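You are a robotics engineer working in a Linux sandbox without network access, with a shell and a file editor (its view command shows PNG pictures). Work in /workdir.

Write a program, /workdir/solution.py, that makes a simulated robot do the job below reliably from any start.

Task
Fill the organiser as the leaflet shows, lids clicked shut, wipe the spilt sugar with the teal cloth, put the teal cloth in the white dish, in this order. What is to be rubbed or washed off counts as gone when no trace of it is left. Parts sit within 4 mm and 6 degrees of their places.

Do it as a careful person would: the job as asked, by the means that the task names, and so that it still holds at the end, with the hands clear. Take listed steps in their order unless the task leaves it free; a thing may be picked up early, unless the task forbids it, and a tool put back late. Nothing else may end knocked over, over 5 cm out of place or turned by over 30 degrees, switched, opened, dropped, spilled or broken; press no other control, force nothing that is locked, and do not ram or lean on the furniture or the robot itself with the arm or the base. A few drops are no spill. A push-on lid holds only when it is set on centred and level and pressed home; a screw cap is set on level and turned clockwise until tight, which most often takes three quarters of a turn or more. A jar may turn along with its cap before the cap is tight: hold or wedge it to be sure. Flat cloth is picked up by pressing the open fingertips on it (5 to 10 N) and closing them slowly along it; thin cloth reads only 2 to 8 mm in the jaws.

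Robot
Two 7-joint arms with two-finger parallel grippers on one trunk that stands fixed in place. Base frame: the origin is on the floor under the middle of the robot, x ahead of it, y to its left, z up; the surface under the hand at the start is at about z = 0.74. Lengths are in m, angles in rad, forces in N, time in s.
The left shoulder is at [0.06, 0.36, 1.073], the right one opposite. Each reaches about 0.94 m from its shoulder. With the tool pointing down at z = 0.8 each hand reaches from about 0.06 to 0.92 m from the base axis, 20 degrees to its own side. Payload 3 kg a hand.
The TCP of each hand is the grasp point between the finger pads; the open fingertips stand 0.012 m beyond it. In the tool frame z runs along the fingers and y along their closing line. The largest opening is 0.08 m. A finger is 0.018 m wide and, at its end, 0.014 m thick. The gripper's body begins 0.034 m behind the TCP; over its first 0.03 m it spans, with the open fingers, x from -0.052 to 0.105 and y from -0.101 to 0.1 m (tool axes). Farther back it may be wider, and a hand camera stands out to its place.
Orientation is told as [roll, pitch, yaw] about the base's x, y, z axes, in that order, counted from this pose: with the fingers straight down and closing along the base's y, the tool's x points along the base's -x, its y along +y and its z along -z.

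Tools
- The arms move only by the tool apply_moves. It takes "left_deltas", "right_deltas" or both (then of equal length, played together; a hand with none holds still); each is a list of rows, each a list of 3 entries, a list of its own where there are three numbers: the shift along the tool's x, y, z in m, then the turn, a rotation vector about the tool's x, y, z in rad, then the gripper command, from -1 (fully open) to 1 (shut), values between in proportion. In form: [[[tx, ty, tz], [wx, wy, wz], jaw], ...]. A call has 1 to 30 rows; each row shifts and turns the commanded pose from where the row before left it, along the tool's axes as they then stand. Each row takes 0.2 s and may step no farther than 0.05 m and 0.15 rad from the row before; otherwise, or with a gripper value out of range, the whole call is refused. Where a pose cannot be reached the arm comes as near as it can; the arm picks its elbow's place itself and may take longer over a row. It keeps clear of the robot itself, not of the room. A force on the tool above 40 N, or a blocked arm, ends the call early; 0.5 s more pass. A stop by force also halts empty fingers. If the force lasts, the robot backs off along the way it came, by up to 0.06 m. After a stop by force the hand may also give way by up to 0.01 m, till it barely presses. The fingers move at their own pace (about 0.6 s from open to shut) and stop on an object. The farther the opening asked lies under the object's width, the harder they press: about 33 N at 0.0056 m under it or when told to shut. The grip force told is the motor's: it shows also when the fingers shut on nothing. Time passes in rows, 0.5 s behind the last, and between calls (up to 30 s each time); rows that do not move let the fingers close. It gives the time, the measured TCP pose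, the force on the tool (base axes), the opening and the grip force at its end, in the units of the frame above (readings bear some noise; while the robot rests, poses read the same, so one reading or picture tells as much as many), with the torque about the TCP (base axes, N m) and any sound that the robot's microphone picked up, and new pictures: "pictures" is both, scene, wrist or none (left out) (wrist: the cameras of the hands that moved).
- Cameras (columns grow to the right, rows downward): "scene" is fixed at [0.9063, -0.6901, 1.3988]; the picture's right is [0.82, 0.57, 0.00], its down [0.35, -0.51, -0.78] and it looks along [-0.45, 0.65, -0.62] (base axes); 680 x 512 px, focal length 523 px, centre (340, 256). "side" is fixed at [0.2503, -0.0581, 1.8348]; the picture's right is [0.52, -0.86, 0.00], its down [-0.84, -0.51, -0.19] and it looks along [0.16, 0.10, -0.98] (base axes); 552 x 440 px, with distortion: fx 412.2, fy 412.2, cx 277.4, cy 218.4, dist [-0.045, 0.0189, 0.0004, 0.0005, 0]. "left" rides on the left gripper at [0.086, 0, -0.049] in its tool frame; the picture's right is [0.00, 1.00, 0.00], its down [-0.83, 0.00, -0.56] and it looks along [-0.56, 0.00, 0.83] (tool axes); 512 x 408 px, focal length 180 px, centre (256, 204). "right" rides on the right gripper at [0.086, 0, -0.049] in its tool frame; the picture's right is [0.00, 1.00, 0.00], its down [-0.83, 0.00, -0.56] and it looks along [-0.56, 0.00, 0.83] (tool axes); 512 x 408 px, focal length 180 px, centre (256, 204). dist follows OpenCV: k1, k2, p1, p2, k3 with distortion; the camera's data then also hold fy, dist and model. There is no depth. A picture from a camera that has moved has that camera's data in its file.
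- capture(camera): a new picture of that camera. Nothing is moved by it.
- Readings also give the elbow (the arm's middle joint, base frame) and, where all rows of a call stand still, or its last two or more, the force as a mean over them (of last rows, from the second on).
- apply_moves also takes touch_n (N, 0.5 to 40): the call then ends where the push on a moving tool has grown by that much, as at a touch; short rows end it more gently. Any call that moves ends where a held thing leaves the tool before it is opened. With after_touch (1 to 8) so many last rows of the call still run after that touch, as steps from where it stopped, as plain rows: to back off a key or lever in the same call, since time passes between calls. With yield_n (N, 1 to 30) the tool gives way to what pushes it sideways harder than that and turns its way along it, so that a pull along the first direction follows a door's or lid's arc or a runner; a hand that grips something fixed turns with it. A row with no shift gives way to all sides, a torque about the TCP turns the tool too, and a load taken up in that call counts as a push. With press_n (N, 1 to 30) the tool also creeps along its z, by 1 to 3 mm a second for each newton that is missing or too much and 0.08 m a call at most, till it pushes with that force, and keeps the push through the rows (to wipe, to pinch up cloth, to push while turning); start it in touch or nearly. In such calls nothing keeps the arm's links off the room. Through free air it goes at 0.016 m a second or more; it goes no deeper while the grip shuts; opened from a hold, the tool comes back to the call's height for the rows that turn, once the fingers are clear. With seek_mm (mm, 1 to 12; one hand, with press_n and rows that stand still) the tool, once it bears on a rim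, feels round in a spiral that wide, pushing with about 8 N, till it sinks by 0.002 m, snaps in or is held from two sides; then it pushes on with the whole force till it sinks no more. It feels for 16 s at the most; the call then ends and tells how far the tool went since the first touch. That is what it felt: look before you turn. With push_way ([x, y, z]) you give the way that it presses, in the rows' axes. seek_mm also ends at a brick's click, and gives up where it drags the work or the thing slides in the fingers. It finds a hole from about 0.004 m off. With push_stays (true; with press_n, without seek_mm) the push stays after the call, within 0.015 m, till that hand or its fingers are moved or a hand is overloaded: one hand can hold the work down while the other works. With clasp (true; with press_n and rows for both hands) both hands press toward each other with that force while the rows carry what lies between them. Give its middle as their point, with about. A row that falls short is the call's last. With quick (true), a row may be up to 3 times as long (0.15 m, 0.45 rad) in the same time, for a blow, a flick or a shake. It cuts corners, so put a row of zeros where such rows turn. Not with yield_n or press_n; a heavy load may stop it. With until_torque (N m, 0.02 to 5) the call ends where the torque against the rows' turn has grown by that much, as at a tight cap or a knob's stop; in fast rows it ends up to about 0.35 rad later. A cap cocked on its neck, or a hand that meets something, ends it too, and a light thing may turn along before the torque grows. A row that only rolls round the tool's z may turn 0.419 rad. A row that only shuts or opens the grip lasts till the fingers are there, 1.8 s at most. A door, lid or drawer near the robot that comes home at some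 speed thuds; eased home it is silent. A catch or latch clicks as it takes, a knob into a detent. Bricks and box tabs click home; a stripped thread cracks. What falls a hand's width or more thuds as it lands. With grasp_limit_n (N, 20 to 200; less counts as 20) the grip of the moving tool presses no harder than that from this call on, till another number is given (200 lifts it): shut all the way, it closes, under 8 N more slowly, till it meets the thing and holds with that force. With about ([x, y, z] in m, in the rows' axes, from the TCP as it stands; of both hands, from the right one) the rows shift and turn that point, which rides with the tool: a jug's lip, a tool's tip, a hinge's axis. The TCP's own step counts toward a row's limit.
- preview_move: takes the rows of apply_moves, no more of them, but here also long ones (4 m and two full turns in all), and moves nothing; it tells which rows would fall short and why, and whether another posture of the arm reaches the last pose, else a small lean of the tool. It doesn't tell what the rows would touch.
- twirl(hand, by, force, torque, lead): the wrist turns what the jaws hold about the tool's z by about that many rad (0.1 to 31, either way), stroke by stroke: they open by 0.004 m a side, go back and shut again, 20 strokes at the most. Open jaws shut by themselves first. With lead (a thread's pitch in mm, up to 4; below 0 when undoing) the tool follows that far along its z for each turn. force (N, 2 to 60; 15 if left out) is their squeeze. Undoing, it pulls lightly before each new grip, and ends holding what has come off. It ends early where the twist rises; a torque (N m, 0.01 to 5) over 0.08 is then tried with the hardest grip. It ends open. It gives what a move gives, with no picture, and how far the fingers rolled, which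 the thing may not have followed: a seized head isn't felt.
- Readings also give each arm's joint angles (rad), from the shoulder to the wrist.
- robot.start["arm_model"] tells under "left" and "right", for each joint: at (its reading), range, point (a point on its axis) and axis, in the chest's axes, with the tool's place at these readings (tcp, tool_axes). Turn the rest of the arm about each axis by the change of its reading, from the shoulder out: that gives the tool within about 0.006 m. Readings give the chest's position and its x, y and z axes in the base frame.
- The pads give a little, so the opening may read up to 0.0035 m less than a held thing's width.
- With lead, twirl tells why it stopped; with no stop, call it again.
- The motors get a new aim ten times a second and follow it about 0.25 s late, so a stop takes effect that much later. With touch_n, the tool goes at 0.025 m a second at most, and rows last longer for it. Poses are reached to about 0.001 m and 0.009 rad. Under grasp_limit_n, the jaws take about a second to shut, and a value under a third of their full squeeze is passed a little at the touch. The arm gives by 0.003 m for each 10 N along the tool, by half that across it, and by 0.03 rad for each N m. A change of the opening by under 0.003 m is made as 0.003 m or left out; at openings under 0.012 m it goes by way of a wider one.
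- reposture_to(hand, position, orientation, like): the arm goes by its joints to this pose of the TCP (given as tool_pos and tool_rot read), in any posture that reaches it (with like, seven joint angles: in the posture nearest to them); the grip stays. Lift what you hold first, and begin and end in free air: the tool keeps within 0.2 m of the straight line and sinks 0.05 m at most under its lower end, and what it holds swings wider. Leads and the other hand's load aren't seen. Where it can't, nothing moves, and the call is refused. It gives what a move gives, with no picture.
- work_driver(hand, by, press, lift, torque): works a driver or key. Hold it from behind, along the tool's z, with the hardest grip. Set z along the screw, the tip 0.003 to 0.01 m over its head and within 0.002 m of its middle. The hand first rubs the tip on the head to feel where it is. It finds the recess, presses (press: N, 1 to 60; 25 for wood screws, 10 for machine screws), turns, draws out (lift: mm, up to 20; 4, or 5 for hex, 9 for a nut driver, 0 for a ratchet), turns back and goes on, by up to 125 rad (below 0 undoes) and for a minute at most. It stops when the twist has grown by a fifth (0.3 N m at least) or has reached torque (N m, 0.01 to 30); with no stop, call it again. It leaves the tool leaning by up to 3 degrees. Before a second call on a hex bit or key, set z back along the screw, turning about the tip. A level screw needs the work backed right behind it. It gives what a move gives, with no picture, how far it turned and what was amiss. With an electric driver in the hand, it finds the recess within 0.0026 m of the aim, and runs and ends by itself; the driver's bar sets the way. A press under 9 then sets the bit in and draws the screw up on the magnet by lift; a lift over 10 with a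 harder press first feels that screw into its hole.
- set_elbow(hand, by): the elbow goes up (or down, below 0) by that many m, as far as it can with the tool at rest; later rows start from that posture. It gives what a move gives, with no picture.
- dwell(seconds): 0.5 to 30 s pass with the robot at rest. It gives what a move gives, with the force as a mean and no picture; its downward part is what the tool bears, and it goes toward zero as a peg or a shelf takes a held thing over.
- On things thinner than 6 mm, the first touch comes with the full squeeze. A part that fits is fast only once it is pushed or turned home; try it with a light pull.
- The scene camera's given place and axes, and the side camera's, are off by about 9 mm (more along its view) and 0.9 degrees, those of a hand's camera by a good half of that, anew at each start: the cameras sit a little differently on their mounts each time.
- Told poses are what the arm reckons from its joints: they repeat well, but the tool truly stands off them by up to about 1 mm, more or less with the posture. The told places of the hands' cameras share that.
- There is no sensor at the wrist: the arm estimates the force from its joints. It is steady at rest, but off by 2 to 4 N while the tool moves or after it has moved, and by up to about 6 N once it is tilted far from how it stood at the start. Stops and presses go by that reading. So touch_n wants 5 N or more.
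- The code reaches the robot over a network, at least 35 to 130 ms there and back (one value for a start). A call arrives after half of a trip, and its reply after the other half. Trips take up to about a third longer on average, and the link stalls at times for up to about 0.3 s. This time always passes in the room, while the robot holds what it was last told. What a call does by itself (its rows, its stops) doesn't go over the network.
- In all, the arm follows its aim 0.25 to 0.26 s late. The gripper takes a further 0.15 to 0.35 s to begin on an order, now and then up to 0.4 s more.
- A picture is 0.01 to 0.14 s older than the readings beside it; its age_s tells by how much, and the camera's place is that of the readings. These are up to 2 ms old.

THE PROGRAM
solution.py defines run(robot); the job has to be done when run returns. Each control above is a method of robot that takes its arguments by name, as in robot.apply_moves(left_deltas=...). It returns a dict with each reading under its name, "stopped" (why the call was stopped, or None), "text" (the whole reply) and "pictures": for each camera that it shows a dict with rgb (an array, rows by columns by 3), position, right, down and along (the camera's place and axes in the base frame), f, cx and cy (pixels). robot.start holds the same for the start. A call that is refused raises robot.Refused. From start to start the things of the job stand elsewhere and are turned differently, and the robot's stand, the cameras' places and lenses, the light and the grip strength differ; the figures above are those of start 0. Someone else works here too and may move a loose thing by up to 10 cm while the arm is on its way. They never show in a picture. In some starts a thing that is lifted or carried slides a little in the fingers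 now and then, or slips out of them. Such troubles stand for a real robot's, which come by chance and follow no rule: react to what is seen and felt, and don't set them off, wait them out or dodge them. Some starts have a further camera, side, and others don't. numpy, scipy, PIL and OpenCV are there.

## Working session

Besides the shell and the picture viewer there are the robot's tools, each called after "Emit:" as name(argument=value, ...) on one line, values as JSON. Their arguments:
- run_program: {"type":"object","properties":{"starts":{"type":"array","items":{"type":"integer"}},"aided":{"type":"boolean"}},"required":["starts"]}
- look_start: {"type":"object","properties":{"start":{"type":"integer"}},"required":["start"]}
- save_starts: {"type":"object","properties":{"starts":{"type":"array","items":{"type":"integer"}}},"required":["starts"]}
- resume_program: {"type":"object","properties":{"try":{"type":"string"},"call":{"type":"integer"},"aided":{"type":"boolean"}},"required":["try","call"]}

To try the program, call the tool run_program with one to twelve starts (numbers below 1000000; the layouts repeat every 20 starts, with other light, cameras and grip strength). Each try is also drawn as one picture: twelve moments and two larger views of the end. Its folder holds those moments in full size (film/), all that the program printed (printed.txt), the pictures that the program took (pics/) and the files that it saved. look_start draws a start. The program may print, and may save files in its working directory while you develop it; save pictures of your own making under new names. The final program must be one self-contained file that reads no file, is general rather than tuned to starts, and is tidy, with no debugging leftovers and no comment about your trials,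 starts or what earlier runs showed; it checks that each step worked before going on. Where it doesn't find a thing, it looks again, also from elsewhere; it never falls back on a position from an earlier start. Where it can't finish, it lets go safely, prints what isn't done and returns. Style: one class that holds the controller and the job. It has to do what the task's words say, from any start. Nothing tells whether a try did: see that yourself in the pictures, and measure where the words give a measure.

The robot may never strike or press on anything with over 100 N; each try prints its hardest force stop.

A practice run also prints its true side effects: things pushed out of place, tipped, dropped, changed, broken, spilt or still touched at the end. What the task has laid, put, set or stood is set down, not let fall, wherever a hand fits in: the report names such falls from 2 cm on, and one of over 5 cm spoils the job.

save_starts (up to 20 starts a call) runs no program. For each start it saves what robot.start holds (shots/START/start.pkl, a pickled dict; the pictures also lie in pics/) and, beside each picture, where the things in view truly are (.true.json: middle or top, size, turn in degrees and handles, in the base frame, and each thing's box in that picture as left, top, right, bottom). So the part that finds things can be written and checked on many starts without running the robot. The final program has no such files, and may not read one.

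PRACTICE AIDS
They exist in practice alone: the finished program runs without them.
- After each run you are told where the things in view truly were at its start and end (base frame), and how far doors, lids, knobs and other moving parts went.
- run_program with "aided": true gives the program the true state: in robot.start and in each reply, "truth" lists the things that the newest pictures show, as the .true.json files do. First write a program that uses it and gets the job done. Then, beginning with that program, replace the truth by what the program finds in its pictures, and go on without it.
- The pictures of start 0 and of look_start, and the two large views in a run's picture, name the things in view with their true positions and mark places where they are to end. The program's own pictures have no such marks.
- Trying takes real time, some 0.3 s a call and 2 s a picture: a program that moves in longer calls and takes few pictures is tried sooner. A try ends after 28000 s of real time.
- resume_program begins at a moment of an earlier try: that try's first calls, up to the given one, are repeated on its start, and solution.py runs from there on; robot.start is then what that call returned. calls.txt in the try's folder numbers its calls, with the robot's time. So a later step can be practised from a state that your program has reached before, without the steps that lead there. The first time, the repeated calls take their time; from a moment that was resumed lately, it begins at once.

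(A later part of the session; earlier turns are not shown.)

```bash
cd /workdir && wc -l src/*.py && cat build.sh && cat src/a_geometry.py
```

```text
  344 src/a_geometry.py
  445 src/b_vision.py
  212 src/c_planning.py
  584 src/d_job.py
   88 src/spy.py
 1673 total
#!/bin/bash
# build.sh [final]
cd /workdir; cat src/a_geometry.py src/b_vision.py src/c_planning.py src/d_job.py > tmp/final.py
if [ "$1" = final ]; then cp tmp/final.py solution.py; else cat tmp/final.py src/spy.py $2 > solution.py; fi
python -c "import ast;ast.parse(open('solution.py').read())" && wc -l solution.py
"""Fill the table organiser, wipe up the spilt sugar and put the cloth in the dish.

Everything is found with the two hand cameras, which are first calibrated on the
organiser's tray. Lengths are in metres and angles in radians. A pose is a 4 x 4
matrix; a thing's own frame has its origin in the middle of its underside.
"""

import functools
import itertools
from collections import Counter
from types import SimpleNamespace

import cv2
import numpy as np
from scipy.ndimage import maximum_filter1d
from scipy.sparse.csgraph import connected_components
from scipy.spatial import ConvexHull, cKDTree
from scipy.spatial.transform import Rotation

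# ---------------------------------------------------------------------------- poses

FINGERS_DOWN = np.diag([-1.0, 1.0, -1.0, 1.0])


def pose_of(position=(0, 0, 0), roll=0.0, pitch=0.0, yaw=0.0):
    """Pose from a position and turns about the base's x, y and z axes."""
    pose = np.eye(4)
    pose[:3, :3] = Rotation.from_euler("xyz", [roll, pitch, yaw]).as_matrix()
    pose[:3, 3] = position
    return pose


def tool_pose(position, yaw=0.0, tilt=0.0, roll=0.0):
    """Pose of a hand that points down, leaning by tilt about its closing line."""
    return pose_of(position, roll, tilt, yaw) @ FINGERS_DOWN


def small_motion(step):
    """Pose from a shift and a rotation vector."""
    pose = np.eye(4)
    pose[:3, :3] = Rotation.from_rotvec(step[3:]).as_matrix()
    pose[:3, 3] = step[:3]
    return pose


def shifted(pose, shift):
    moved = pose.copy()
    moved[:3, 3] += shift
    return moved


def raised(pose, height):
    return shifted(pose, (0, 0, height))


def inverse(pose):
    return np.linalg.inv(pose)


def transform(pose, points):
    return points @ pose[:3, :3].T + pose[:3, 3]


def heading(pose):
    return np.arctan2(pose[1, 0], pose[0, 0])


def wrapped(angle, period=2 * np.pi):
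    return (angle + period / 2) % period - period / 2


def unit(vectors):
    return vectors / (np.linalg.norm(vectors, axis=-1, keepdims=True) + 1e-12)


# --------------------------------------------------------------------------- shapes

def circle(radius, z, centre=(0, 0), count=36):
    angles = np.arange(count) * 2 * np.pi / count
    return np.column_stack([centre[0] + radius * np.cos(angles),
                            centre[1] + radius * np.sin(angles), np.full(count, z)])


def rectangle(length, width, z, centre=(0, 0)):
    corners = np.array([(1, 1), (-1, 1), (-1, -1), (1, -1)]) * (length / 2, width / 2)
    return np.column_stack([corners + centre, np.full(4, z)])


def along_loop(corners, spacing):
    """Evenly spaced points on a closed polygon, and the polygon's direction at each."""
    sides = np.roll(corners, -1, axis=0) - corners
    lengths = np.linalg.norm(sides, axis=1)
    ends = np.cumsum(lengths)
    count = max(4, round(ends[-1] / spacing))
    marks = (np.arange(count) + 0.5) * ends[-1] / count
    side = np.searchsorted(ends, marks)
    share = 1 - (ends[side] - marks) / lengths[side]
    return corners[side] + share[:, None] * sides[side], unit(sides[side])


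def edge_samples(points, directions, face, other_face):
    """Rows of a point on an edge, the edge's direction and its two faces' normals."""
    return np.stack(np.broadcast_arrays(points, directions, face, other_face), axis=1)


def rim(corners, facing=1):
    """Edge samples round the mouth of a hollow that opens up (1) or down (-1)."""
    points, directions = along_loop(corners, 0.004)
    return edge_samples(points, directions, (0, 0, facing), np.cross((0, 0, 1), directions))


def solid(*loops, colour=None, spacing=0.004):
    """Convex solid round some corner loops, with samples of its edges and shuffled surface."""
    corners = np.vstack(loops)
    hull = ConvexHull(corners)
    faces = hull.equations[:, :3]
    points, normals, edges = [], [], []
    for index, (triangle, face) in enumerate(zip(corners[hull.simplices], faces)):
        a, b, c = triangle
        steps = int(np.ceil(max(np.linalg.norm([b - a, c - a, c - b], axis=1)) / spacing * 2))
        u, v = np.triu_indices(steps + 1)
        points.append(a + np.outer(u / steps, b - a) + np.outer(1 - v / steps, c - a))
        normals.append(np.tile(face, (len(u), 1)))
        for start, end, neighbour in zip((b, c, a), (c, a, b), hull.neighbors[index]):
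            if neighbour > index and face @ faces[neighbour] < 0.9999:
                count = max(1, round(np.linalg.norm(end - start) / spacing))
                marks = start + np.outer((np.arange(count) + 0.5) / count, end - start)
                edges.append(edge_samples(marks, unit(end - start), face, faces[neighbour]))
    points, normals = np.vstack(points), np.vstack(normals)
    kept = np.unique(np.round(points / spacing).astype(int), axis=0, return_index=True)[1]
    kept = np.random.default_rng(0).permutation(kept)
    return SimpleNamespace(corners=corners, planes=np.unique(hull.equations.round(7), axis=0),
                           points=points[kept], normals=normals[kept], edges=np.vstack(edges),
                           colour=colour)


def block(length, width, bottom, top, colour=None, centre=(0, 0)):
    return solid(rectangle(length, width, bottom, centre),
                 rectangle(length, width, top, centre), colour=colour)


def lathed(*profile, colour=None):
    return solid(*(circle(radius, z) for radius, z in profile), colour=colour)


def cloud(*solids):
    """Points on the faces and edges of some solids."""
    sharp = [piece.edges[(piece.edges[:, 2] * piece.edges[:, 3]).sum(axis=1) < 0.9, 0]
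             for piece in solids]
    return np.vstack([piece.points for piece in solids] + sharp)


def shape(*solids, rims=(), turn=0.0):
    """A thing made of solids; it looks the same after a turn by `turn` (0: any turn)."""
    points = cloud(*solids)
    centre = (points.min(axis=0) + points.max(axis=0)) / 2
    return SimpleNamespace(solids=solids, rims=rims, turn=turn, points=points, centre=centre,
                           radius=np.linalg.norm(points - centre, axis=1).max(),
                           height=points[:, 2].max())


def cruet(body, cap):
    return shape(lathed((0.019, 0), (0.020, 0.003), (0.020, 0.0465), (0.0108, 0.0685), colour=body),
                 lathed((0.0147, 0.0685), (0.0147, 0.082), (0.010, 0.086), colour=cap))


TABLE = 0.74
TRAY_TOP = 0.018
POCKET_FLOOR = 0.006
SHAPES = {
    "tray": shape(block(0.148, 0.240, 0, TRAY_TOP, "birch"),
                  block(0.022, 0.022, 0.005, 0.008, "red", (-0.040, 0.078)),
                  block(0.022, 0.022, 0.005, 0.008, "yellow", (-0.040, 0.0)),
                  turn=2 * np.pi, rims=(
        rim(rectangle(0.061, 0.133, TRAY_TOP, (0.034, 0.043))),
        rim(circle(0.029, TRAY_TOP, (0.034, -0.078))),
        rim(circle(0.021, TRAY_TOP, (-0.040, 0.078))),
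        rim(circle(0.021, TRAY_TOP, (-0.040, 0.0))),
        rim(circle(0.018, TRAY_TOP, (-0.040, -0.078))))),
    "leaflet": shape(solid(rectangle(0.193, 0.42, 0.004), rectangle(0.002, 0.42, 0.265, (0.055, 0)),
                           colour="white", spacing=0.006), turn=2 * np.pi),
    "dish": shape(solid(*(circle(0.016, z, corner[:2], 16) for z in (0, 0.016)
                          for corner in rectangle(0.138, 0.128, 0)), colour="white"), turn=np.pi),
    "cloth": shape(block(0.11, 0.11, 0, 0.014, "teal"), turn=np.pi),
    "gathered cloth": shape(block(0.13, 0.08, -0.02, 0.04, "teal"), turn=np.pi),
    "holder": shape(block(0.131, 0.059, 0, 0.016, "black"),
                    block(0.123, 0.051, 0.016, 0.0295, "black"), turn=np.pi),
    "pack": shape(block(0.1115, 0.0405, 0, 0.045, "tissue"), turn=np.pi),
    "squeezed pack": shape(block(0.1115, 0.0375, 0, 0.045, "tissue"), turn=np.pi),
    "cover": shape(block(0.131, 0.0584, 0, 0.0436, "black"), turn=np.pi,
                   rims=(rim(circle(0.012, 0.0436) * (3.23, 1, 1)),
                         rim(rectangle(0.125, 0.053, 0), facing=-1))),
    "flask": shape(lathed((0.0265, 0), (0.028, 0.004), (0.028, 0.0945), colour="peach"),
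                   lathed((0.028, 0.0945), (0.028, 0.112), colour="black"),
                   lathed((0.028, 0.112), (0.028, 0.120), colour="peach")),
    "soy": cruet("dark", "red"),
    "vinegar": cruet("amber", "yellow"),
    "pot": shape(lathed((0.0148, 0), (0.0168, 0.0015), (0.0168, 0.0445), colour="green"),
                 lathed((0.0143, 0.0445), (0.0143, 0.0535), colour="green"),
                 lathed((0.011, 0.0535), (0.011, 0.061))),
    "cap": shape(lathed((0.0175, 0), (0.0175, 0.022), (0.015, 0.024), colour="white"),
                 rims=(rim(circle(0.0147, 0), facing=-1),)),
}


LEAN_STEP = np.pi / 20
FROM_ABOVE = LEAN_STEP * np.arange(-6, 7)
FROM_BELOW = LEAN_STEP * np.array([-16, -15, -14, 14, 15, 16])


def grip(depth, width, x=0.0, y=0.0, yaw=0.0, leans=FROM_ABOVE, cost=0.0):
    """Where a part may be taken, with the fingertips reaching to the height `depth` on it."""
    return SimpleNamespace(depth=depth, width=width, x=x, y=y, yaw=yaw, leans=leans, cost=cost)


def box_grips(end, depth, width, depth_from_below, width_from_below):
    """A box is taken across its middle, or else near an end, also when it lies overturned."""
    return [grip(depth, width),
            *(grip(depth, width, x, cost=1.5) for x in (-end, end)),
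            *(grip(depth_from_below, width_from_below, x, leans=FROM_BELOW) for x in (-end, end))]


def part(seat, grips, sink=TRAY_TOP - POCKET_FLOOR, base="tray", squeeze=40, press=None):
    """A part's seat in the tray's frame, its grips, and how far it sinks into or over its base.

    For a lid, press is the opening of the fingers with which their tips press it home.
    """
    return SimpleNamespace(seat=pose_of(seat, yaw=np.pi / 2), grips=grips, sink=sink, base=base,
                           squeeze=squeeze, press=press)


WALL_GRIPS = [grip(0.0195, 0.003, x, y, yaw, FROM_ABOVE[3:-3], cost=2.5) for x, y, yaw in (
    (0, 0.024, 0), (0, -0.024, 0), (0.060, 0, np.pi / 2), (-0.060, 0, np.pi / 2))]
PARTS = {  # in the leaflet's order
    "holder": part((0.034, 0.043, POCKET_FLOOR),
                   box_grips(0.048, 0.0195, 0.051, 0.020, 0.059) + WALL_GRIPS),
    "pack": part((0.034, 0.043, POCKET_FLOOR + 0.003), box_grips(0.040, 0.031, 0.041, 0.022, 0.041),
                 sink=0.027, base="holder", squeeze=20),
    "cover": part((0.034, 0.043, POCKET_FLOOR + 0.016), box_grips(0.048, 0.018, 0.059, 0.026, 0.059),
                  sink=0.033, base="holder", press=0.028),
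    "flask": part((0.034, -0.078, POCKET_FLOOR), [grip(0.093, 0.056)]),
    "soy": part((-0.040, 0.078, POCKET_FLOOR), [grip(0.067, 0.029)]),
    "vinegar": part((-0.040, 0.0, POCKET_FLOOR), [grip(0.067, 0.029)]),
    "pot": part((-0.040, -0.078, POCKET_FLOOR), [grip(0.029, 0.034)]),
    "cap": part((-0.040, -0.078, POCKET_FLOOR + 0.0445),
                [grip(0.0058, 0.035), grip(0.018, 0.035, leans=FROM_BELOW)],
                sink=0.017, base="pot", press=0.0),
}
CLOTH_GRIPS = [grip(0.003, 0.056, leans=[lean], cost=3 * abs(lean)) for lean in FROM_ABOVE[3:-3]]

# ------------------------------------------------------------------------ the robot

HANDS = {"left": 1, "right": -1}
SHOULDERS = {hand: np.array([0.06, 0.36 * side, 1.073]) for hand, side in HANDS.items()}
FULL_OPENING = 0.08
FINGERTIP = 0.012
CAMERA_TILT = 0.597
CAMERA_MOUNT = pose_of((0.086, 0, -0.0492), pitch=-CAMERA_TILT) @ pose_of(yaw=np.pi / 2)
PALM = solid(rectangle(0.044, 0.202, -0.034), rectangle(0.060, 0.204, -0.105), spacing=0.007)
HAND_POINTS = cloud(
    PALM,
    block(0.024, 0.032, -0.080, -0.044, centre=(-0.040, 0)),
    solid(rectangle(0.002, 0.03, -0.046, (0.094, 0)), rectangle(0.036, 0.03, -0.063, (0.091, 0)),
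          rectangle(0.07, 0.014, -0.085, (0.062, 0))),
    solid(rectangle(0.09, 0.18, -0.105), rectangle(0.09, 0.18, -0.150), spacing=0.015))
FINGER = (block(0.018, 0.014, -0.005, FINGERTIP, centre=(0, 0.007)),
          solid(rectangle(0.018, 0.006, -0.005, (0, 0.011)),
                rectangle(0.021, 0.014, -0.022, (0, 0.020)),
                rectangle(0.021, 0.014, -0.036, (0, 0.020))))
FINGER_POINTS = cloud(*FINGER)
WRIST_POINTS = np.vstack([circle(0.07 * np.cos(angle), -0.07 * np.sin(angle), count=12)
                          for angle in (0, 0.5, 1, 1.4)])


def finger_poses(opening):
    """The two fingers' poses in the tool's frame."""
    return pose_of((0, opening / 2, 0)), pose_of((0, -opening / 2, 0), yaw=np.pi)


def tip_depth(lean):
    """How far the fingertips of a leaning hand stand out beyond its TCP, downward."""
    return FINGERTIP * np.cos(lean) + 0.009 * abs(np.sin(lean)) * np.sign(np.cos(lean))


def hand_points(opening):
    """Points on the hand and its fingers, in the tool's frame."""
    return np.vstack([HAND_POINTS, *(transform(finger, FINGER_POINTS)
                                     for finger in finger_poses(opening))])


def wrist_centre(hand, pose):
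    """About where the arm's wrist is when its tool stands at the pose."""
    along = pose[:3, 2]
    top = pose[:3, 3] - 0.207 * along
    inward = SHOULDERS[hand] - top
    return top + 0.088 * unit(inward - (inward @ along) * along)


def forearm_points(hand, pose):
    """Points on the wrist and the lower forearm, which rises toward a high elbow."""
    wrist = wrist_centre(hand, pose)
    centres = wrist + np.outer((0, 0.07, 0.14), unit(SHOULDERS[hand] + (0, 0, 0.3) - wrist))
    return (centres[:, None] + WRIST_POINTS).reshape(-1, 3)


def wrist_turn(hand, pose):
    """The tool's yaw, and how far it lies from the middle of the last joint's range."""
    offset = pose[:3, 3] - SHOULDERS[hand]
    middle = np.arctan2(offset[1], offset[0]) - HANDS[hand] * np.pi / 4
    turn = wrapped(heading(pose @ FINGERS_DOWN) - middle)
    return middle + turn, turn


def strain(hand, pose):
    """Cost of the arm's posture at a pose: 0 when easy, infinite when out of reach."""
    reach = np.linalg.norm(wrist_centre(hand, pose) - SHOULDERS[hand])
    turn = abs(wrist_turn(hand, pose)[1])
    if reach > 0.712 or reach < 0.22 or turn > 2.75:
        return np.inf
    return (max(0, reach - 0.67) * 30 + max(0, 0.29 - reach) * 20 + max(0, turn - 2.2) * 2
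            + 0.05 * turn)


def waypoints(hand, start, end, pace, turn_pace=0.14):
    """Poses from start to end on a straight line, turning the way the wrist can."""
    def coordinates(pose):
        roll, tilt, _ = Rotation.from_matrix((pose @ FINGERS_DOWN)[:3, :3]).as_euler("xyz")
        return np.array([*pose[:3, 3], wrist_turn(hand, pose)[0], tilt, roll])

    first, change = coordinates(start), coordinates(end) - coordinates(start)
    if abs(wrapped(change[3])) < 0.3:
        change[3] = wrapped(change[3])
    count = int(np.ceil(max(np.linalg.norm(change[:3]) / pace,
                            np.linalg.norm(change[3:]) / turn_pace, 1e-6)))
    return [tool_pose(step[:3], *step[3:])
            for step in first + np.outer(np.arange(1, count + 1) / count, change)]


def deltas(poses, jaw):
    """The rows of a move that leads through the poses."""
    steps = [inverse(before) @ after for before, after in zip(poses, poses[1:])]
    return [[step[:3, 3].tolist(), Rotation.from_matrix(step[:3, :3]).as_rotvec().tolist(), jaw]
            for step in steps]
```

```bash
cd /workdir && cat src/b_vision.py
```

```text
# ------------------------------------------------------------------------- pictures

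TABLE_COLOUR = np.array([147.0, 110.0, 41.0])
COLOURS = {  # RGB in light and in shade, in a picture that is balanced on the table top
    "wood": ((145, 106, 30), (150, 113, 45), (160, 127, 62), (100, 73, 22)),
    "birch": ((92, 71, 40), (119, 100, 67), (161, 140, 98), (70, 56, 34)),
    "white": ((102, 90, 73), (115, 107, 94), (136, 139, 135), (185, 189, 184)),
    "tissue": ((114, 108, 96), (101, 147, 162), (140, 148, 148), (141, 171, 182), (196, 205, 208),
               (70, 100, 110)),
    "black": ((12, 12, 12), (22, 18, 14), (25, 25, 24), (42, 44, 45)),
    "peach": ((121, 87, 54), (112, 94, 69), (105, 95, 78), (130, 97, 69)),
    "dark": ((41, 29, 11), (47, 32, 7), (42, 33, 20), (45, 39, 33)),
    "amber": ((88, 51, 9), (88, 54, 22), (89, 61, 38), (62, 37, 10)),
    "yellow": ((125, 101, 19), (163, 140, 37), (179, 157, 61)),
    "red": ((85, 25, 20), (123, 32, 29), (125, 46, 44), (151, 70, 69)),
    "green": ((35, 52, 27), (47, 54, 27), (41, 65, 38)),
    "teal": ((20, 71, 74), (19, 90, 95), (13, 45, 44), (35, 95, 98)),
}
CHANNEL = {colour: index for index, colour in enumerate(COLOURS)}
VOXEL = 0.006
FIXED = (0, 0, 0, 0, 0, 0)


def colour_features(rgb):
    """Two hues and a brightness, each in units of its usual scatter."""
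    red, green, blue = np.moveaxis(np.log(np.asarray(rgb, np.float32) + 20), -1, 0)
    return np.stack([(red - green) / 0.04, (blue - green) / 0.1, (red + green + blue) / 0.75], -1)


def colour_odds(image):
    """For each pixel, how likely it is to show each of the colours."""
    swatches = colour_features(np.vstack(list(COLOURS.values())))
    owners = np.repeat(np.eye(len(COLOURS), dtype=np.float32),
                       [len(shades) for shades in COLOURS.values()], axis=0)
    features = colour_features(image).reshape(-1, 3)
    squares = (features ** 2).sum(axis=1)[:, None] - 2 * features @ swatches.T
    likeness = np.square(np.square(6 / (6 + squares + (swatches ** 2).sum(axis=1)))) @ owners
    odds = likeness / (likeness.sum(axis=1, keepdims=True) + 1e-4)
    return odds.reshape(*image.shape[:2], -1)


def table_colour(rgb):
    """The median colour of a picture's wooden pixels, or None if it has too few."""
    red, green, blue = np.moveaxis(rgb.astype(float), -1, 0)
    wooden = (red > 40) & (blue < 0.5 * red) & (green > 0.6 * red) & (green < 0.92 * red)
    return np.median(rgb[wooden], axis=0) if wooden.sum() > 2000 else None


def make_view(hand, picture, balance, opening, correction):
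    """A hand camera's picture with all that is needed to measure in it."""
    told = pose_of(picture["position"])
    told[:3, :3] = Rotation.from_matrix(
        np.column_stack([picture["right"], picture["down"], picture["along"]])).as_matrix()
    image = cv2.GaussianBlur(picture["rgb"].astype(np.float32), (0, 0), 0.6)
    image *= np.float32(TABLE_COLOUR / balance)
    view = SimpleNamespace(hand=hand, told=told, tool=told @ inverse(CAMERA_MOUNT), image=image,
                           odds=colour_odds(image), opening=opening, focal=picture["f"],
                           centre=np.array([picture["cx"], picture["cy"]]) - 0.5)
    correct_view(view, correction)
    return view


def correct_view(view, correction):
    """Place the camera on its mount and mask what its own hand covers (None: not known yet)."""
    view.pose = view.told if correction is None else view.told @ correction
    view.clear = np.ones(view.image.shape[:2], np.float32)
    covers = [transform(finger, piece.corners)
              for finger in finger_poses(view.opening) for piece in FINGER] + [PALM.points]
    for points in covers:
        pixels = project(view, transform(view.tool, points))
        outline = cv2.convexHull(pixels[pixels[:, 1] > 0].round().astype(np.int32))
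        cv2.fillConvexPoly(view.clear, outline, 0)
        cv2.polylines(view.clear, [outline], True, 0, 40 if correction is None else 9)


def project(view, points):
    """Pixels of points; those behind the camera land far outside the picture."""
    local = transform(inverse(view.pose), points)
    pixels = view.centre + view.focal * local[..., :2] / np.maximum(local[..., 2:], 1e-3)
    return np.where(local[..., 2:] > 0.01, pixels, -1e4).astype(np.float32)


def sample(image, pixels):
    """An image's values at a two-dimensional array of pixels; zero outside it."""
    return cv2.remap(image, pixels.astype(np.float32), None, cv2.INTER_LINEAR)


def hidden(points, eye, name, pose, margin):
    """Which points a thing, grown by the margin, hides from the eye."""
    model = SHAPES[name]
    points, eye = transform(inverse(pose), points), transform(inverse(pose), eye)
    near = np.linalg.norm(np.cross(unit(points - eye), model.centre - eye), axis=1)
    near = np.flatnonzero(near < model.radius + 0.003)
    result = np.zeros(len(points), bool)
    for piece in model.solids if len(near) else ():
        normals, offsets = piece.planes[:, :3], piece.planes[:, 3] - margin
        start, end = points[near] @ normals.T + offsets, normals @ eye + offsets
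        crossing = start / (start - end + 1e-12)
        enter = np.where(start > end, crossing, 0).max(axis=1, initial=0)
        leave = np.where(start < end, crossing, 1).min(axis=1, initial=1)
        result[near] |= enter < leave
    return result


def in_sight(view, points, scene, own=None):
    """Which points the view shows, past the hand and past the things of the scene."""
    shown = sample(view.clear, project(view, points)[None])[0] > 0.99
    for name, pose in scene.items():
        shown[shown] = ~hidden(points[shown], view.pose[:3, 3], name, pose,
                               -0.0007 if name == own else 0.0005)
    return shown


# --------------------------------------------------------------- searching by colour

def colour_volume(views, low, high):
    """For each voxel of a box, the mean odds of each colour over the views that show it."""
    axes = [np.arange(start, end, VOXEL) for start, end in zip(low, high)]
    grid = np.stack(np.meshgrid(*axes, indexing="ij"), axis=-1)
    total = np.zeros((len(grid), grid[0].size // 3, len(COLOURS) + 1), np.float32)
    for view in views:
        layers = np.dstack([view.odds * view.clear[..., None], view.clear])
        total += sample(layers, project(view, grid.reshape(len(grid), -1, 3)))
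    odds = (total[..., :-1] / (total[..., -1:] + 0.05)).reshape(*grid.shape[:3], -1)
    return SimpleNamespace(grid=grid[:, :, 0], odds=np.ascontiguousarray(odds.transpose(3, 2, 0, 1)))


def table_outline(volume):
    """The corners of the smallest rectangle round the largest wooden patch."""
    wood = (volume.odds[CHANNEL["wood"], 0] > 0.6).astype(np.uint8)
    _, labels, stats, _ = cv2.connectedComponentsWithStats(cv2.erode(wood, None))
    patch = volume.grid[labels == 1 + stats[1:, cv2.CC_STAT_AREA].argmax()]
    return cv2.boxPoints(cv2.minAreaRect(np.float32(1000 * patch[:, :2]))) / 1000


def inset(outline, points):
    """How far points lie inside a convex outline, seen from above."""
    sides = ConvexHull(outline).equations
    return -(points[..., :2] @ sides[:, :2].T + sides[:, 2]).max(axis=-1)


def colour_probes(name):
    """Points where a thing makes a colour likely (weight over 0) or unlikely (under 0)."""
    if name == "leaflet":
        return [(along_loop(rectangle(0.193 + 0.02 * sign, 0.42 + 0.02 * sign, 0), 0.01)[0],
                 "wood", sign) for sign in (-1, 1)]
    probes = []
    pieces = [piece for piece in SHAPES[name].solids if piece.colour]
    for piece in pieces:
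        body = piece.points[:200] - 0.002 * piece.normals[:200]
        shell = piece.points[:200] + 0.011 * piece.normals[:200]
        for other in SHAPES[name].solids:
            shell = shell[(shell @ other.planes[:, :3].T + other.planes[:, 3]).max(axis=1) > 0.006]
        probes += [(body, piece.colour, 1 / len(pieces)), (shell, piece.colour, -0.7 / len(pieces))]
    return probes


def colour_match(volume, probes, rest):
    """How well a thing that rests like this matches the volume, at each of its places."""
    layers, rows, columns = volume.odds.shape[1:]
    score = np.zeros((rows, columns), np.float32)
    for points, colour, weight in probes:
        cells = np.round(transform(rest, points) / VOXEL).astype(int)
        cells = cells[(cells[:, 2] >= 0) & (cells[:, 2] < layers)
                      & (np.abs(cells[:, :2]) < (rows, columns)).all(axis=1)]
        for row, column, layer in cells:
            source = volume.odds[CHANNEL[colour], layer,
                                 max(0, row):rows + row, max(0, column):columns + column]
            score[max(0, -row):rows - row, max(0, -column):columns - column] += (
                source * np.float32(weight / len(cells)))
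    return score


def likely_poses(volume, name, rests, allowed, count):
    """The best matching poses of a thing, at some distance from each other."""
    probes = colour_probes(name)
    scores = np.stack([colour_match(volume, probes, rest) for rest in rests]) * allowed
    poses = []
    while len(poses) < count and scores.max() > 0.03:
        rest, row, column = np.unravel_index(scores.argmax(), scores.shape)
        poses.append(shifted(rests[rest], volume.grid[row, column]))
        distance = np.linalg.norm(volume.grid - volume.grid[row, column], axis=-1)
        scores[:, distance < 0.5 * SHAPES[name].radius] = 0
    return poses


# ----------------------------------------------------------------- fitting by edges

def visible_edges(view, name, scene):
    """Samples of the edges of a thing that a view shows, with their colour channels.

    The channel is -1 where the edge isn't part of the outline of a coloured solid.
    """
    model, pose = SHAPES[name], scene[name]
    eye = transform(inverse(pose), view.pose[:3, 3])
    found, channels = [], []
    for edges, colour in ([(piece.edges, piece.colour) for piece in model.solids]
                          + [(edges, None) for edges in model.rims]):
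        facing = np.einsum("nij,nj->ni", edges[:, 2:], unit(eye - edges[:, 0]))
        outline = facing.prod(axis=1) < 0
        crease = (facing.min(axis=1) > 0.2) & ((edges[:, 2] * edges[:, 3]).sum(axis=1) < 0.5)
        found.append(edges[outline | crease])
        channels.append(np.where(outline, CHANNEL.get(colour, -1), -1)[outline | crease])
    edges, channels = np.vstack(found), np.concatenate(channels)
    shown = in_sight(view, transform(pose, edges[:, 0]), scene, own=name)
    return edges[shown], channels[shown]


def match_edges(view, name, scene, reach):
    """Look for a thing's edges within some pixels of where the scene has them."""
    edges, channels = visible_edges(view, name, scene)
    if len(edges) < 8:
        return None
    pose = scene[name]
    points = transform(pose, edges[:, 0])
    pixels = project(view, points)
    along = unit(project(view, transform(pose, edges[:, 0] + 0.001 * edges[:, 1])) - pixels)
    outward = project(view, transform(pose, edges[:, 0] + 0.001 * (edges[:, 2] + edges[:, 3])))
    normals = along[:, ::-1] * (1, -1)
    normals *= np.where(((outward - pixels) * normals).sum(axis=1) < 0, -1, 1)[:, None]

    offsets = np.arange(-2 * reach - 4, 2 * reach + 5) / 2
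    line = pixels[:, None] + offsets[:, None] * normals[:, None]
    profile = sum(sample(view.image, line + side * along[:, None]) for side in (-1, 0, 1)) / 3
    slope = np.linalg.norm(profile[:, 4:] - profile[:, :-4], axis=-1)[:, 1:-1]
    strength = slope[:, 1:-1] / (profile[:, 4:-4].mean(axis=-1) + 40)
    odds = sample(view.odds, line)[np.arange(len(line)), :, channels]
    strength *= np.where(channels[:, None] < 0, 0.5,
                         0.3 + np.maximum(0, odds[:, :-8] - odds[:, 8:]))
    strength *= (slope[:, 1:-1] >= slope[:, :-2]) & (slope[:, 1:-1] >= slope[:, 2:])
    strength *= (sample(view.clear, line[:, 4:-4]) > 0.99)
    strength /= strength + 0.12

    offsets = offsets[4:-4]
    best = (strength * np.exp(-(offsets / reach) ** 2)).argmax(axis=1)
    rows = np.arange(len(best))
    before, peak, after = (slope[rows, best + step] for step in range(3))
    fraction = np.clip((after - before) / (2 * (2 * peak - before - after) + 1e-6), -0.5, 0.5)
    local = transform(inverse(view.pose), points)
    gradient = np.column_stack([normals, -(normals * local[:, :2]).sum(axis=1) / local[:, 2]])
    return SimpleNamespace(points=points, shift=offsets[best] + fraction / 2,
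                           strength=strength[rows, best],
                           gradient=gradient * view.focal / local[:, 2:] @ view.pose[:3, :3].T)


def edge_rates(match, frame):
    """How the edges move in the picture as the thing shifts and turns in a frame."""
    gradient = match.gradient @ frame[:3, :3]
    return np.hstack([gradient, np.cross(transform(inverse(frame), match.points), gradient)])


def robust_step(rates, shifts, strengths, slack, taken, scale):
    """The step that best explains the edges' shifts, held back by the slack of each unknown."""
    rates, step = rates * slack, np.zeros(len(slack))
    taken = taken / np.where(slack > 0, slack, 1)
    for widening in (3, 1.5, 1, 1):
        misses = (shifts - rates @ step) / (scale * widening)
        weighted = rates.T * (strengths ** 2 / (1 + misses ** 2) ** 2)
        step = np.linalg.solve(weighted @ rates + np.eye(len(slack)), weighted @ shifts - taken)
    return step * slack


def agreement(views, name, scene):
    """The share of a thing's edges that the views show in place, and how many were tested."""
    matches = [match for view in views if (match := match_edges(view, name, scene, 2))]
    if not matches:
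        return 0.0, 0
    hits = np.concatenate([match.strength * np.exp(-match.shift ** 2 / 2) for match in matches])
    return hits.sum() / (len(hits) + 10), len(hits)


def colouring(views, name, scene):
    """The share of a thing's surface that has its colour in the views."""
    pose, hits = scene[name], [np.zeros(10)]
    for view, piece in itertools.product(views, SHAPES[name].solids):
        points = transform(pose, piece.points[:200])
        facing = (piece.normals[:200] @ pose[:3, :3].T * unit(view.pose[:3, 3] - points)).sum(axis=1)
        points = points[(facing > 0.25) & in_sight(view, points, scene, own=name)]
        if piece.colour and len(points):
            hits.append(sample(view.odds, project(view, points)[None])[0, :, CHANNEL[piece.colour]])
    return np.concatenate(hits).mean()


def fit_scene(views, scene, slacks, reaches, camera_slack=FIXED, axes=np.eye(4)):
    """Move some things of a scene till their edges lie on those in the views.

    slacks: for each such thing, how far it may be off along and about the axes. With a
    camera_slack the camera moves on its mount as well. Returns the scene and that move.
    """
    scene, camera = dict(scene), np.eye(4)
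    views = [SimpleNamespace(**vars(view)) for view in views]
    slack = np.concatenate([camera_slack, *slacks.values()], dtype=float)
    taken = np.zeros(len(slack))
    for reach in reaches:
        frames = [shifted(axes, transform(scene[name], SHAPES[name].centre) - axes[:3, 3])
                  for name in slacks]
        rates, matches = [], []
        for view, (index, name) in itertools.product(views, enumerate(slacks)):
            if match := match_edges(view, name, scene, reach):
                rows = np.zeros((len(match.shift), len(slacks) + 1, 6))
                rows[:, 0] = -edge_rates(match, view.pose)
                rows[:, 1 + index] = edge_rates(match, frames[index])
                rates.append(rows.reshape(len(rows), -1))
                matches.append(match)
        if not matches:
            break
        step = robust_step(np.vstack(rates), np.concatenate([match.shift for match in matches]),
                           np.concatenate([match.strength for match in matches]),
                           slack, taken, reach / 3)
        taken += step
        camera_motion, *motions = map(small_motion, step.reshape(-1, 6))
        camera = camera @ camera_motion
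        for view in views:
            view.pose = view.pose @ camera_motion
        for name, frame, motion in zip(slacks, frames, motions):
            scene[name] = frame @ motion @ inverse(frame) @ scene[name]
    return scene, camera


# ------------------------------------------------------------------ finding things

WORKSPACE = np.array([(0.15, -0.85, TABLE), (1.25, 0.85, TABLE + 0.14)])
UPRIGHT = ((0, 0),)
TOPPLED = ((np.pi / 2, 0), (0, np.pi / 2), (np.pi, 0))
LOOSE = (0.008, 0.008, 0.008, 0.2, 0.2, 0.2)
CONVINCING = 0.13


def rests(name, step, turns=UPRIGHT):
    """The ways a thing can rest on a floor at height 0, given as rolls and pitches."""
    poses = []
    for roll, pitch in turns:
        period = (SHAPES[name].turn or step) if np.sin(roll + pitch) ** 2 < 0.5 else 2 * np.pi
        for yaw in np.arange(0, period - 0.01, step):
            pose = pose_of(roll=roll, pitch=pitch, yaw=yaw)
            middle = transform(pose, SHAPES[name].centre)
            lowest = transform(pose, SHAPES[name].points)[:, 2].min()
            poses.append(shifted(pose, (-middle[0], -middle[1], -lowest)))
    return poses


def resting_slack(name, pose, shift):
    """How far a thing may be off from a pose while it keeps resting as it does there."""
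    steepness = np.abs(pose[2, :3])
    if max(steepness.max(), 1 - steepness[2]) < 0.9995:
        return np.array(LOOSE) * shift / LOOSE[0]
    spun = SHAPES[name].turn or steepness[2] < 0.5
    return shift, shift, 0, 0, 0, 20 * shift * bool(spun)


def evidence(views, name, scene):
    """How well the views bear out a thing's pose, by its edges and its colours."""
    return agreement(views, name, scene)[0] * colouring(views, name, scene)


def refit(views, name, scene, slack, reaches=(4, 3, 2, 2), axes=np.eye(4)):
    """The evidence for a thing's fitted pose, and that pose."""
    scene = fit_scene(views, scene, {name: slack}, reaches, axes=axes)[0]
    return evidence(views, name, scene), scene[name]


def open_ground(volume, views, scene, table, height):
    """Which of a volume's places lie over the table and show at this height in two views."""
    places = volume.grid.reshape(-1, 3) + (0, 0, height)
    seen = sum(np.concatenate([in_sight(view, part, scene) for part in np.array_split(places, 4)])
               .astype(int) for view in views)
    return (seen.reshape(volume.grid.shape[:2]) >= 2) & (inset(table, volume.grid) > 0.005)


def find_standing(views, volume, name, scene, table):
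    """Evidence and pose for each place where a thing may be standing on the table."""
    if name in ("tray", "leaflet"):
        facing = [pose_of(yaw=yaw) for yaw in np.arange(-0.7, 0.71, 0.035)]
        poses = likely_poses(volume, name, facing, inset(table, volume.grid) > 0.06, 4)
        reaches = (8, 6, 4, 3, 2)
    else:
        allowed = open_ground(volume, views, scene, table, 0.005)
        poses = likely_poses(volume, name, rests(name, np.pi / 18), allowed, 8)
        reaches = (4, 3, 2, 2)
    return [refit(views, name, {**scene, name: pose}, resting_slack(name, pose, 0.01), reaches)
            for pose in poses]


def find_fallen(views, volume, name, scene, table):
    """Evidence and pose for each way in which a dropped part may have come to rest."""
    allowed, found = open_ground(volume, views, scene, table, 0.03), []
    for turn, level in itertools.product(UPRIGHT + TOPPLED, (0, POCKET_FLOOR, TRAY_TOP)):
        ways = [raised(pose, level) for pose in rests(name, np.pi / 12, (turn,))]
        on_tray = inset(transform(scene["tray"], rectangle(0.148, 0.240, 0))[:, :2], volume.grid) > 0
        for pose in likely_poses(volume, name, ways, allowed & (on_tray | (level == 0)), 2):
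            prior = 1 if turn in UPRIGHT else 0.9
            trial = {**scene, name: pose}
            score, trial[name] = refit(views, name, trial, resting_slack(name, pose, 0.01), (6, 4, 3, 2))
            found.append((score * prior, trial[name]))
            score, pose = refit(views, name, trial, LOOSE, (9, 7, 5, 4, 3, 2, 2))
            found.append((score * prior * 0.8, pose))
    return found


def plan_view(view, centre, size, height, step):
    """The points of a level square round a centre, and their pixels in a view."""
    marks = np.arange(-size / 2, size / 2, step)
    grid = np.stack(np.meshgrid(centre[0] + marks, centre[1] + marks, [height], indexing="ij"), -1)
    return grid[:, :, 0], project(view, grid[:, :, 0])


def find_cloth(views, centre, size):
    """The pose of the largest teal patch near a centre, its x axis along it, or else None."""
    total = 0
    for view in views:
        grid, pixels = plan_view(view, centre, size, TABLE + 0.012, 0.004)
        total += sample(np.dstack([view.odds[..., CHANNEL["teal"]] * view.clear, view.clear]), pixels)
    teal = (total[..., 0] / (total[..., 1] + 0.05) > 0.6).astype(np.uint8)
    count, labels, stats, _ = cv2.connectedComponentsWithStats(teal)
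    if count < 2 or stats[1:, cv2.CC_STAT_AREA].max() < 120:
        return None
    patch = grid[labels == 1 + stats[1:, cv2.CC_STAT_AREA].argmax(), :2]
    _, (length, width), angle = cv2.minAreaRect(np.float32(1000 * patch))
    yaw = np.radians(angle + 90 * (width > length))
    square = max(length, width) < 1.25 * min(length, width)
    return pose_of((*patch.mean(axis=0), TABLE), yaw=wrapped(yaw, np.pi / 2) if square else yaw)


def find_sugar(views, scene, table, centre, size):
    """The points of the bare table near a centre that are pale in every view that shows them."""
    votes, seen = 0, 0
    for view in views:
        grid, pixels = plan_view(view, centre, size, TABLE, 0.0015)
        red, _, blue = np.moveaxis(sample(view.image, pixels), -1, 0)
        pale = np.uint8(np.clip(200 * blue / (red + 10), 0, 255))
        bare = np.array([in_sight(view, row, scene) for row in grid[::4, ::4]], np.uint8)
        bare = cv2.erode(cv2.resize(bare, pale.shape), None, iterations=6) > 0
        sugar = (pale > 120) | (cv2.subtract(pale, cv2.medianBlur(pale, 15)) > 26)
        votes += bare & (cv2.dilate(np.uint8(sugar), None) > 0)
        seen += bare
    return grid[(votes == seen) & (seen > 0) & (inset(table, grid) > 0.03)]


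def largest_cluster(points, link=0.012):
    """The largest group of points that are linked by short steps."""
    near = cKDTree(points).sparse_distance_matrix(cKDTree(points), link)
    labels = connected_components(near, directed=False)[1]
    return points[labels == np.bincount(labels, minlength=1).argmax()]
```

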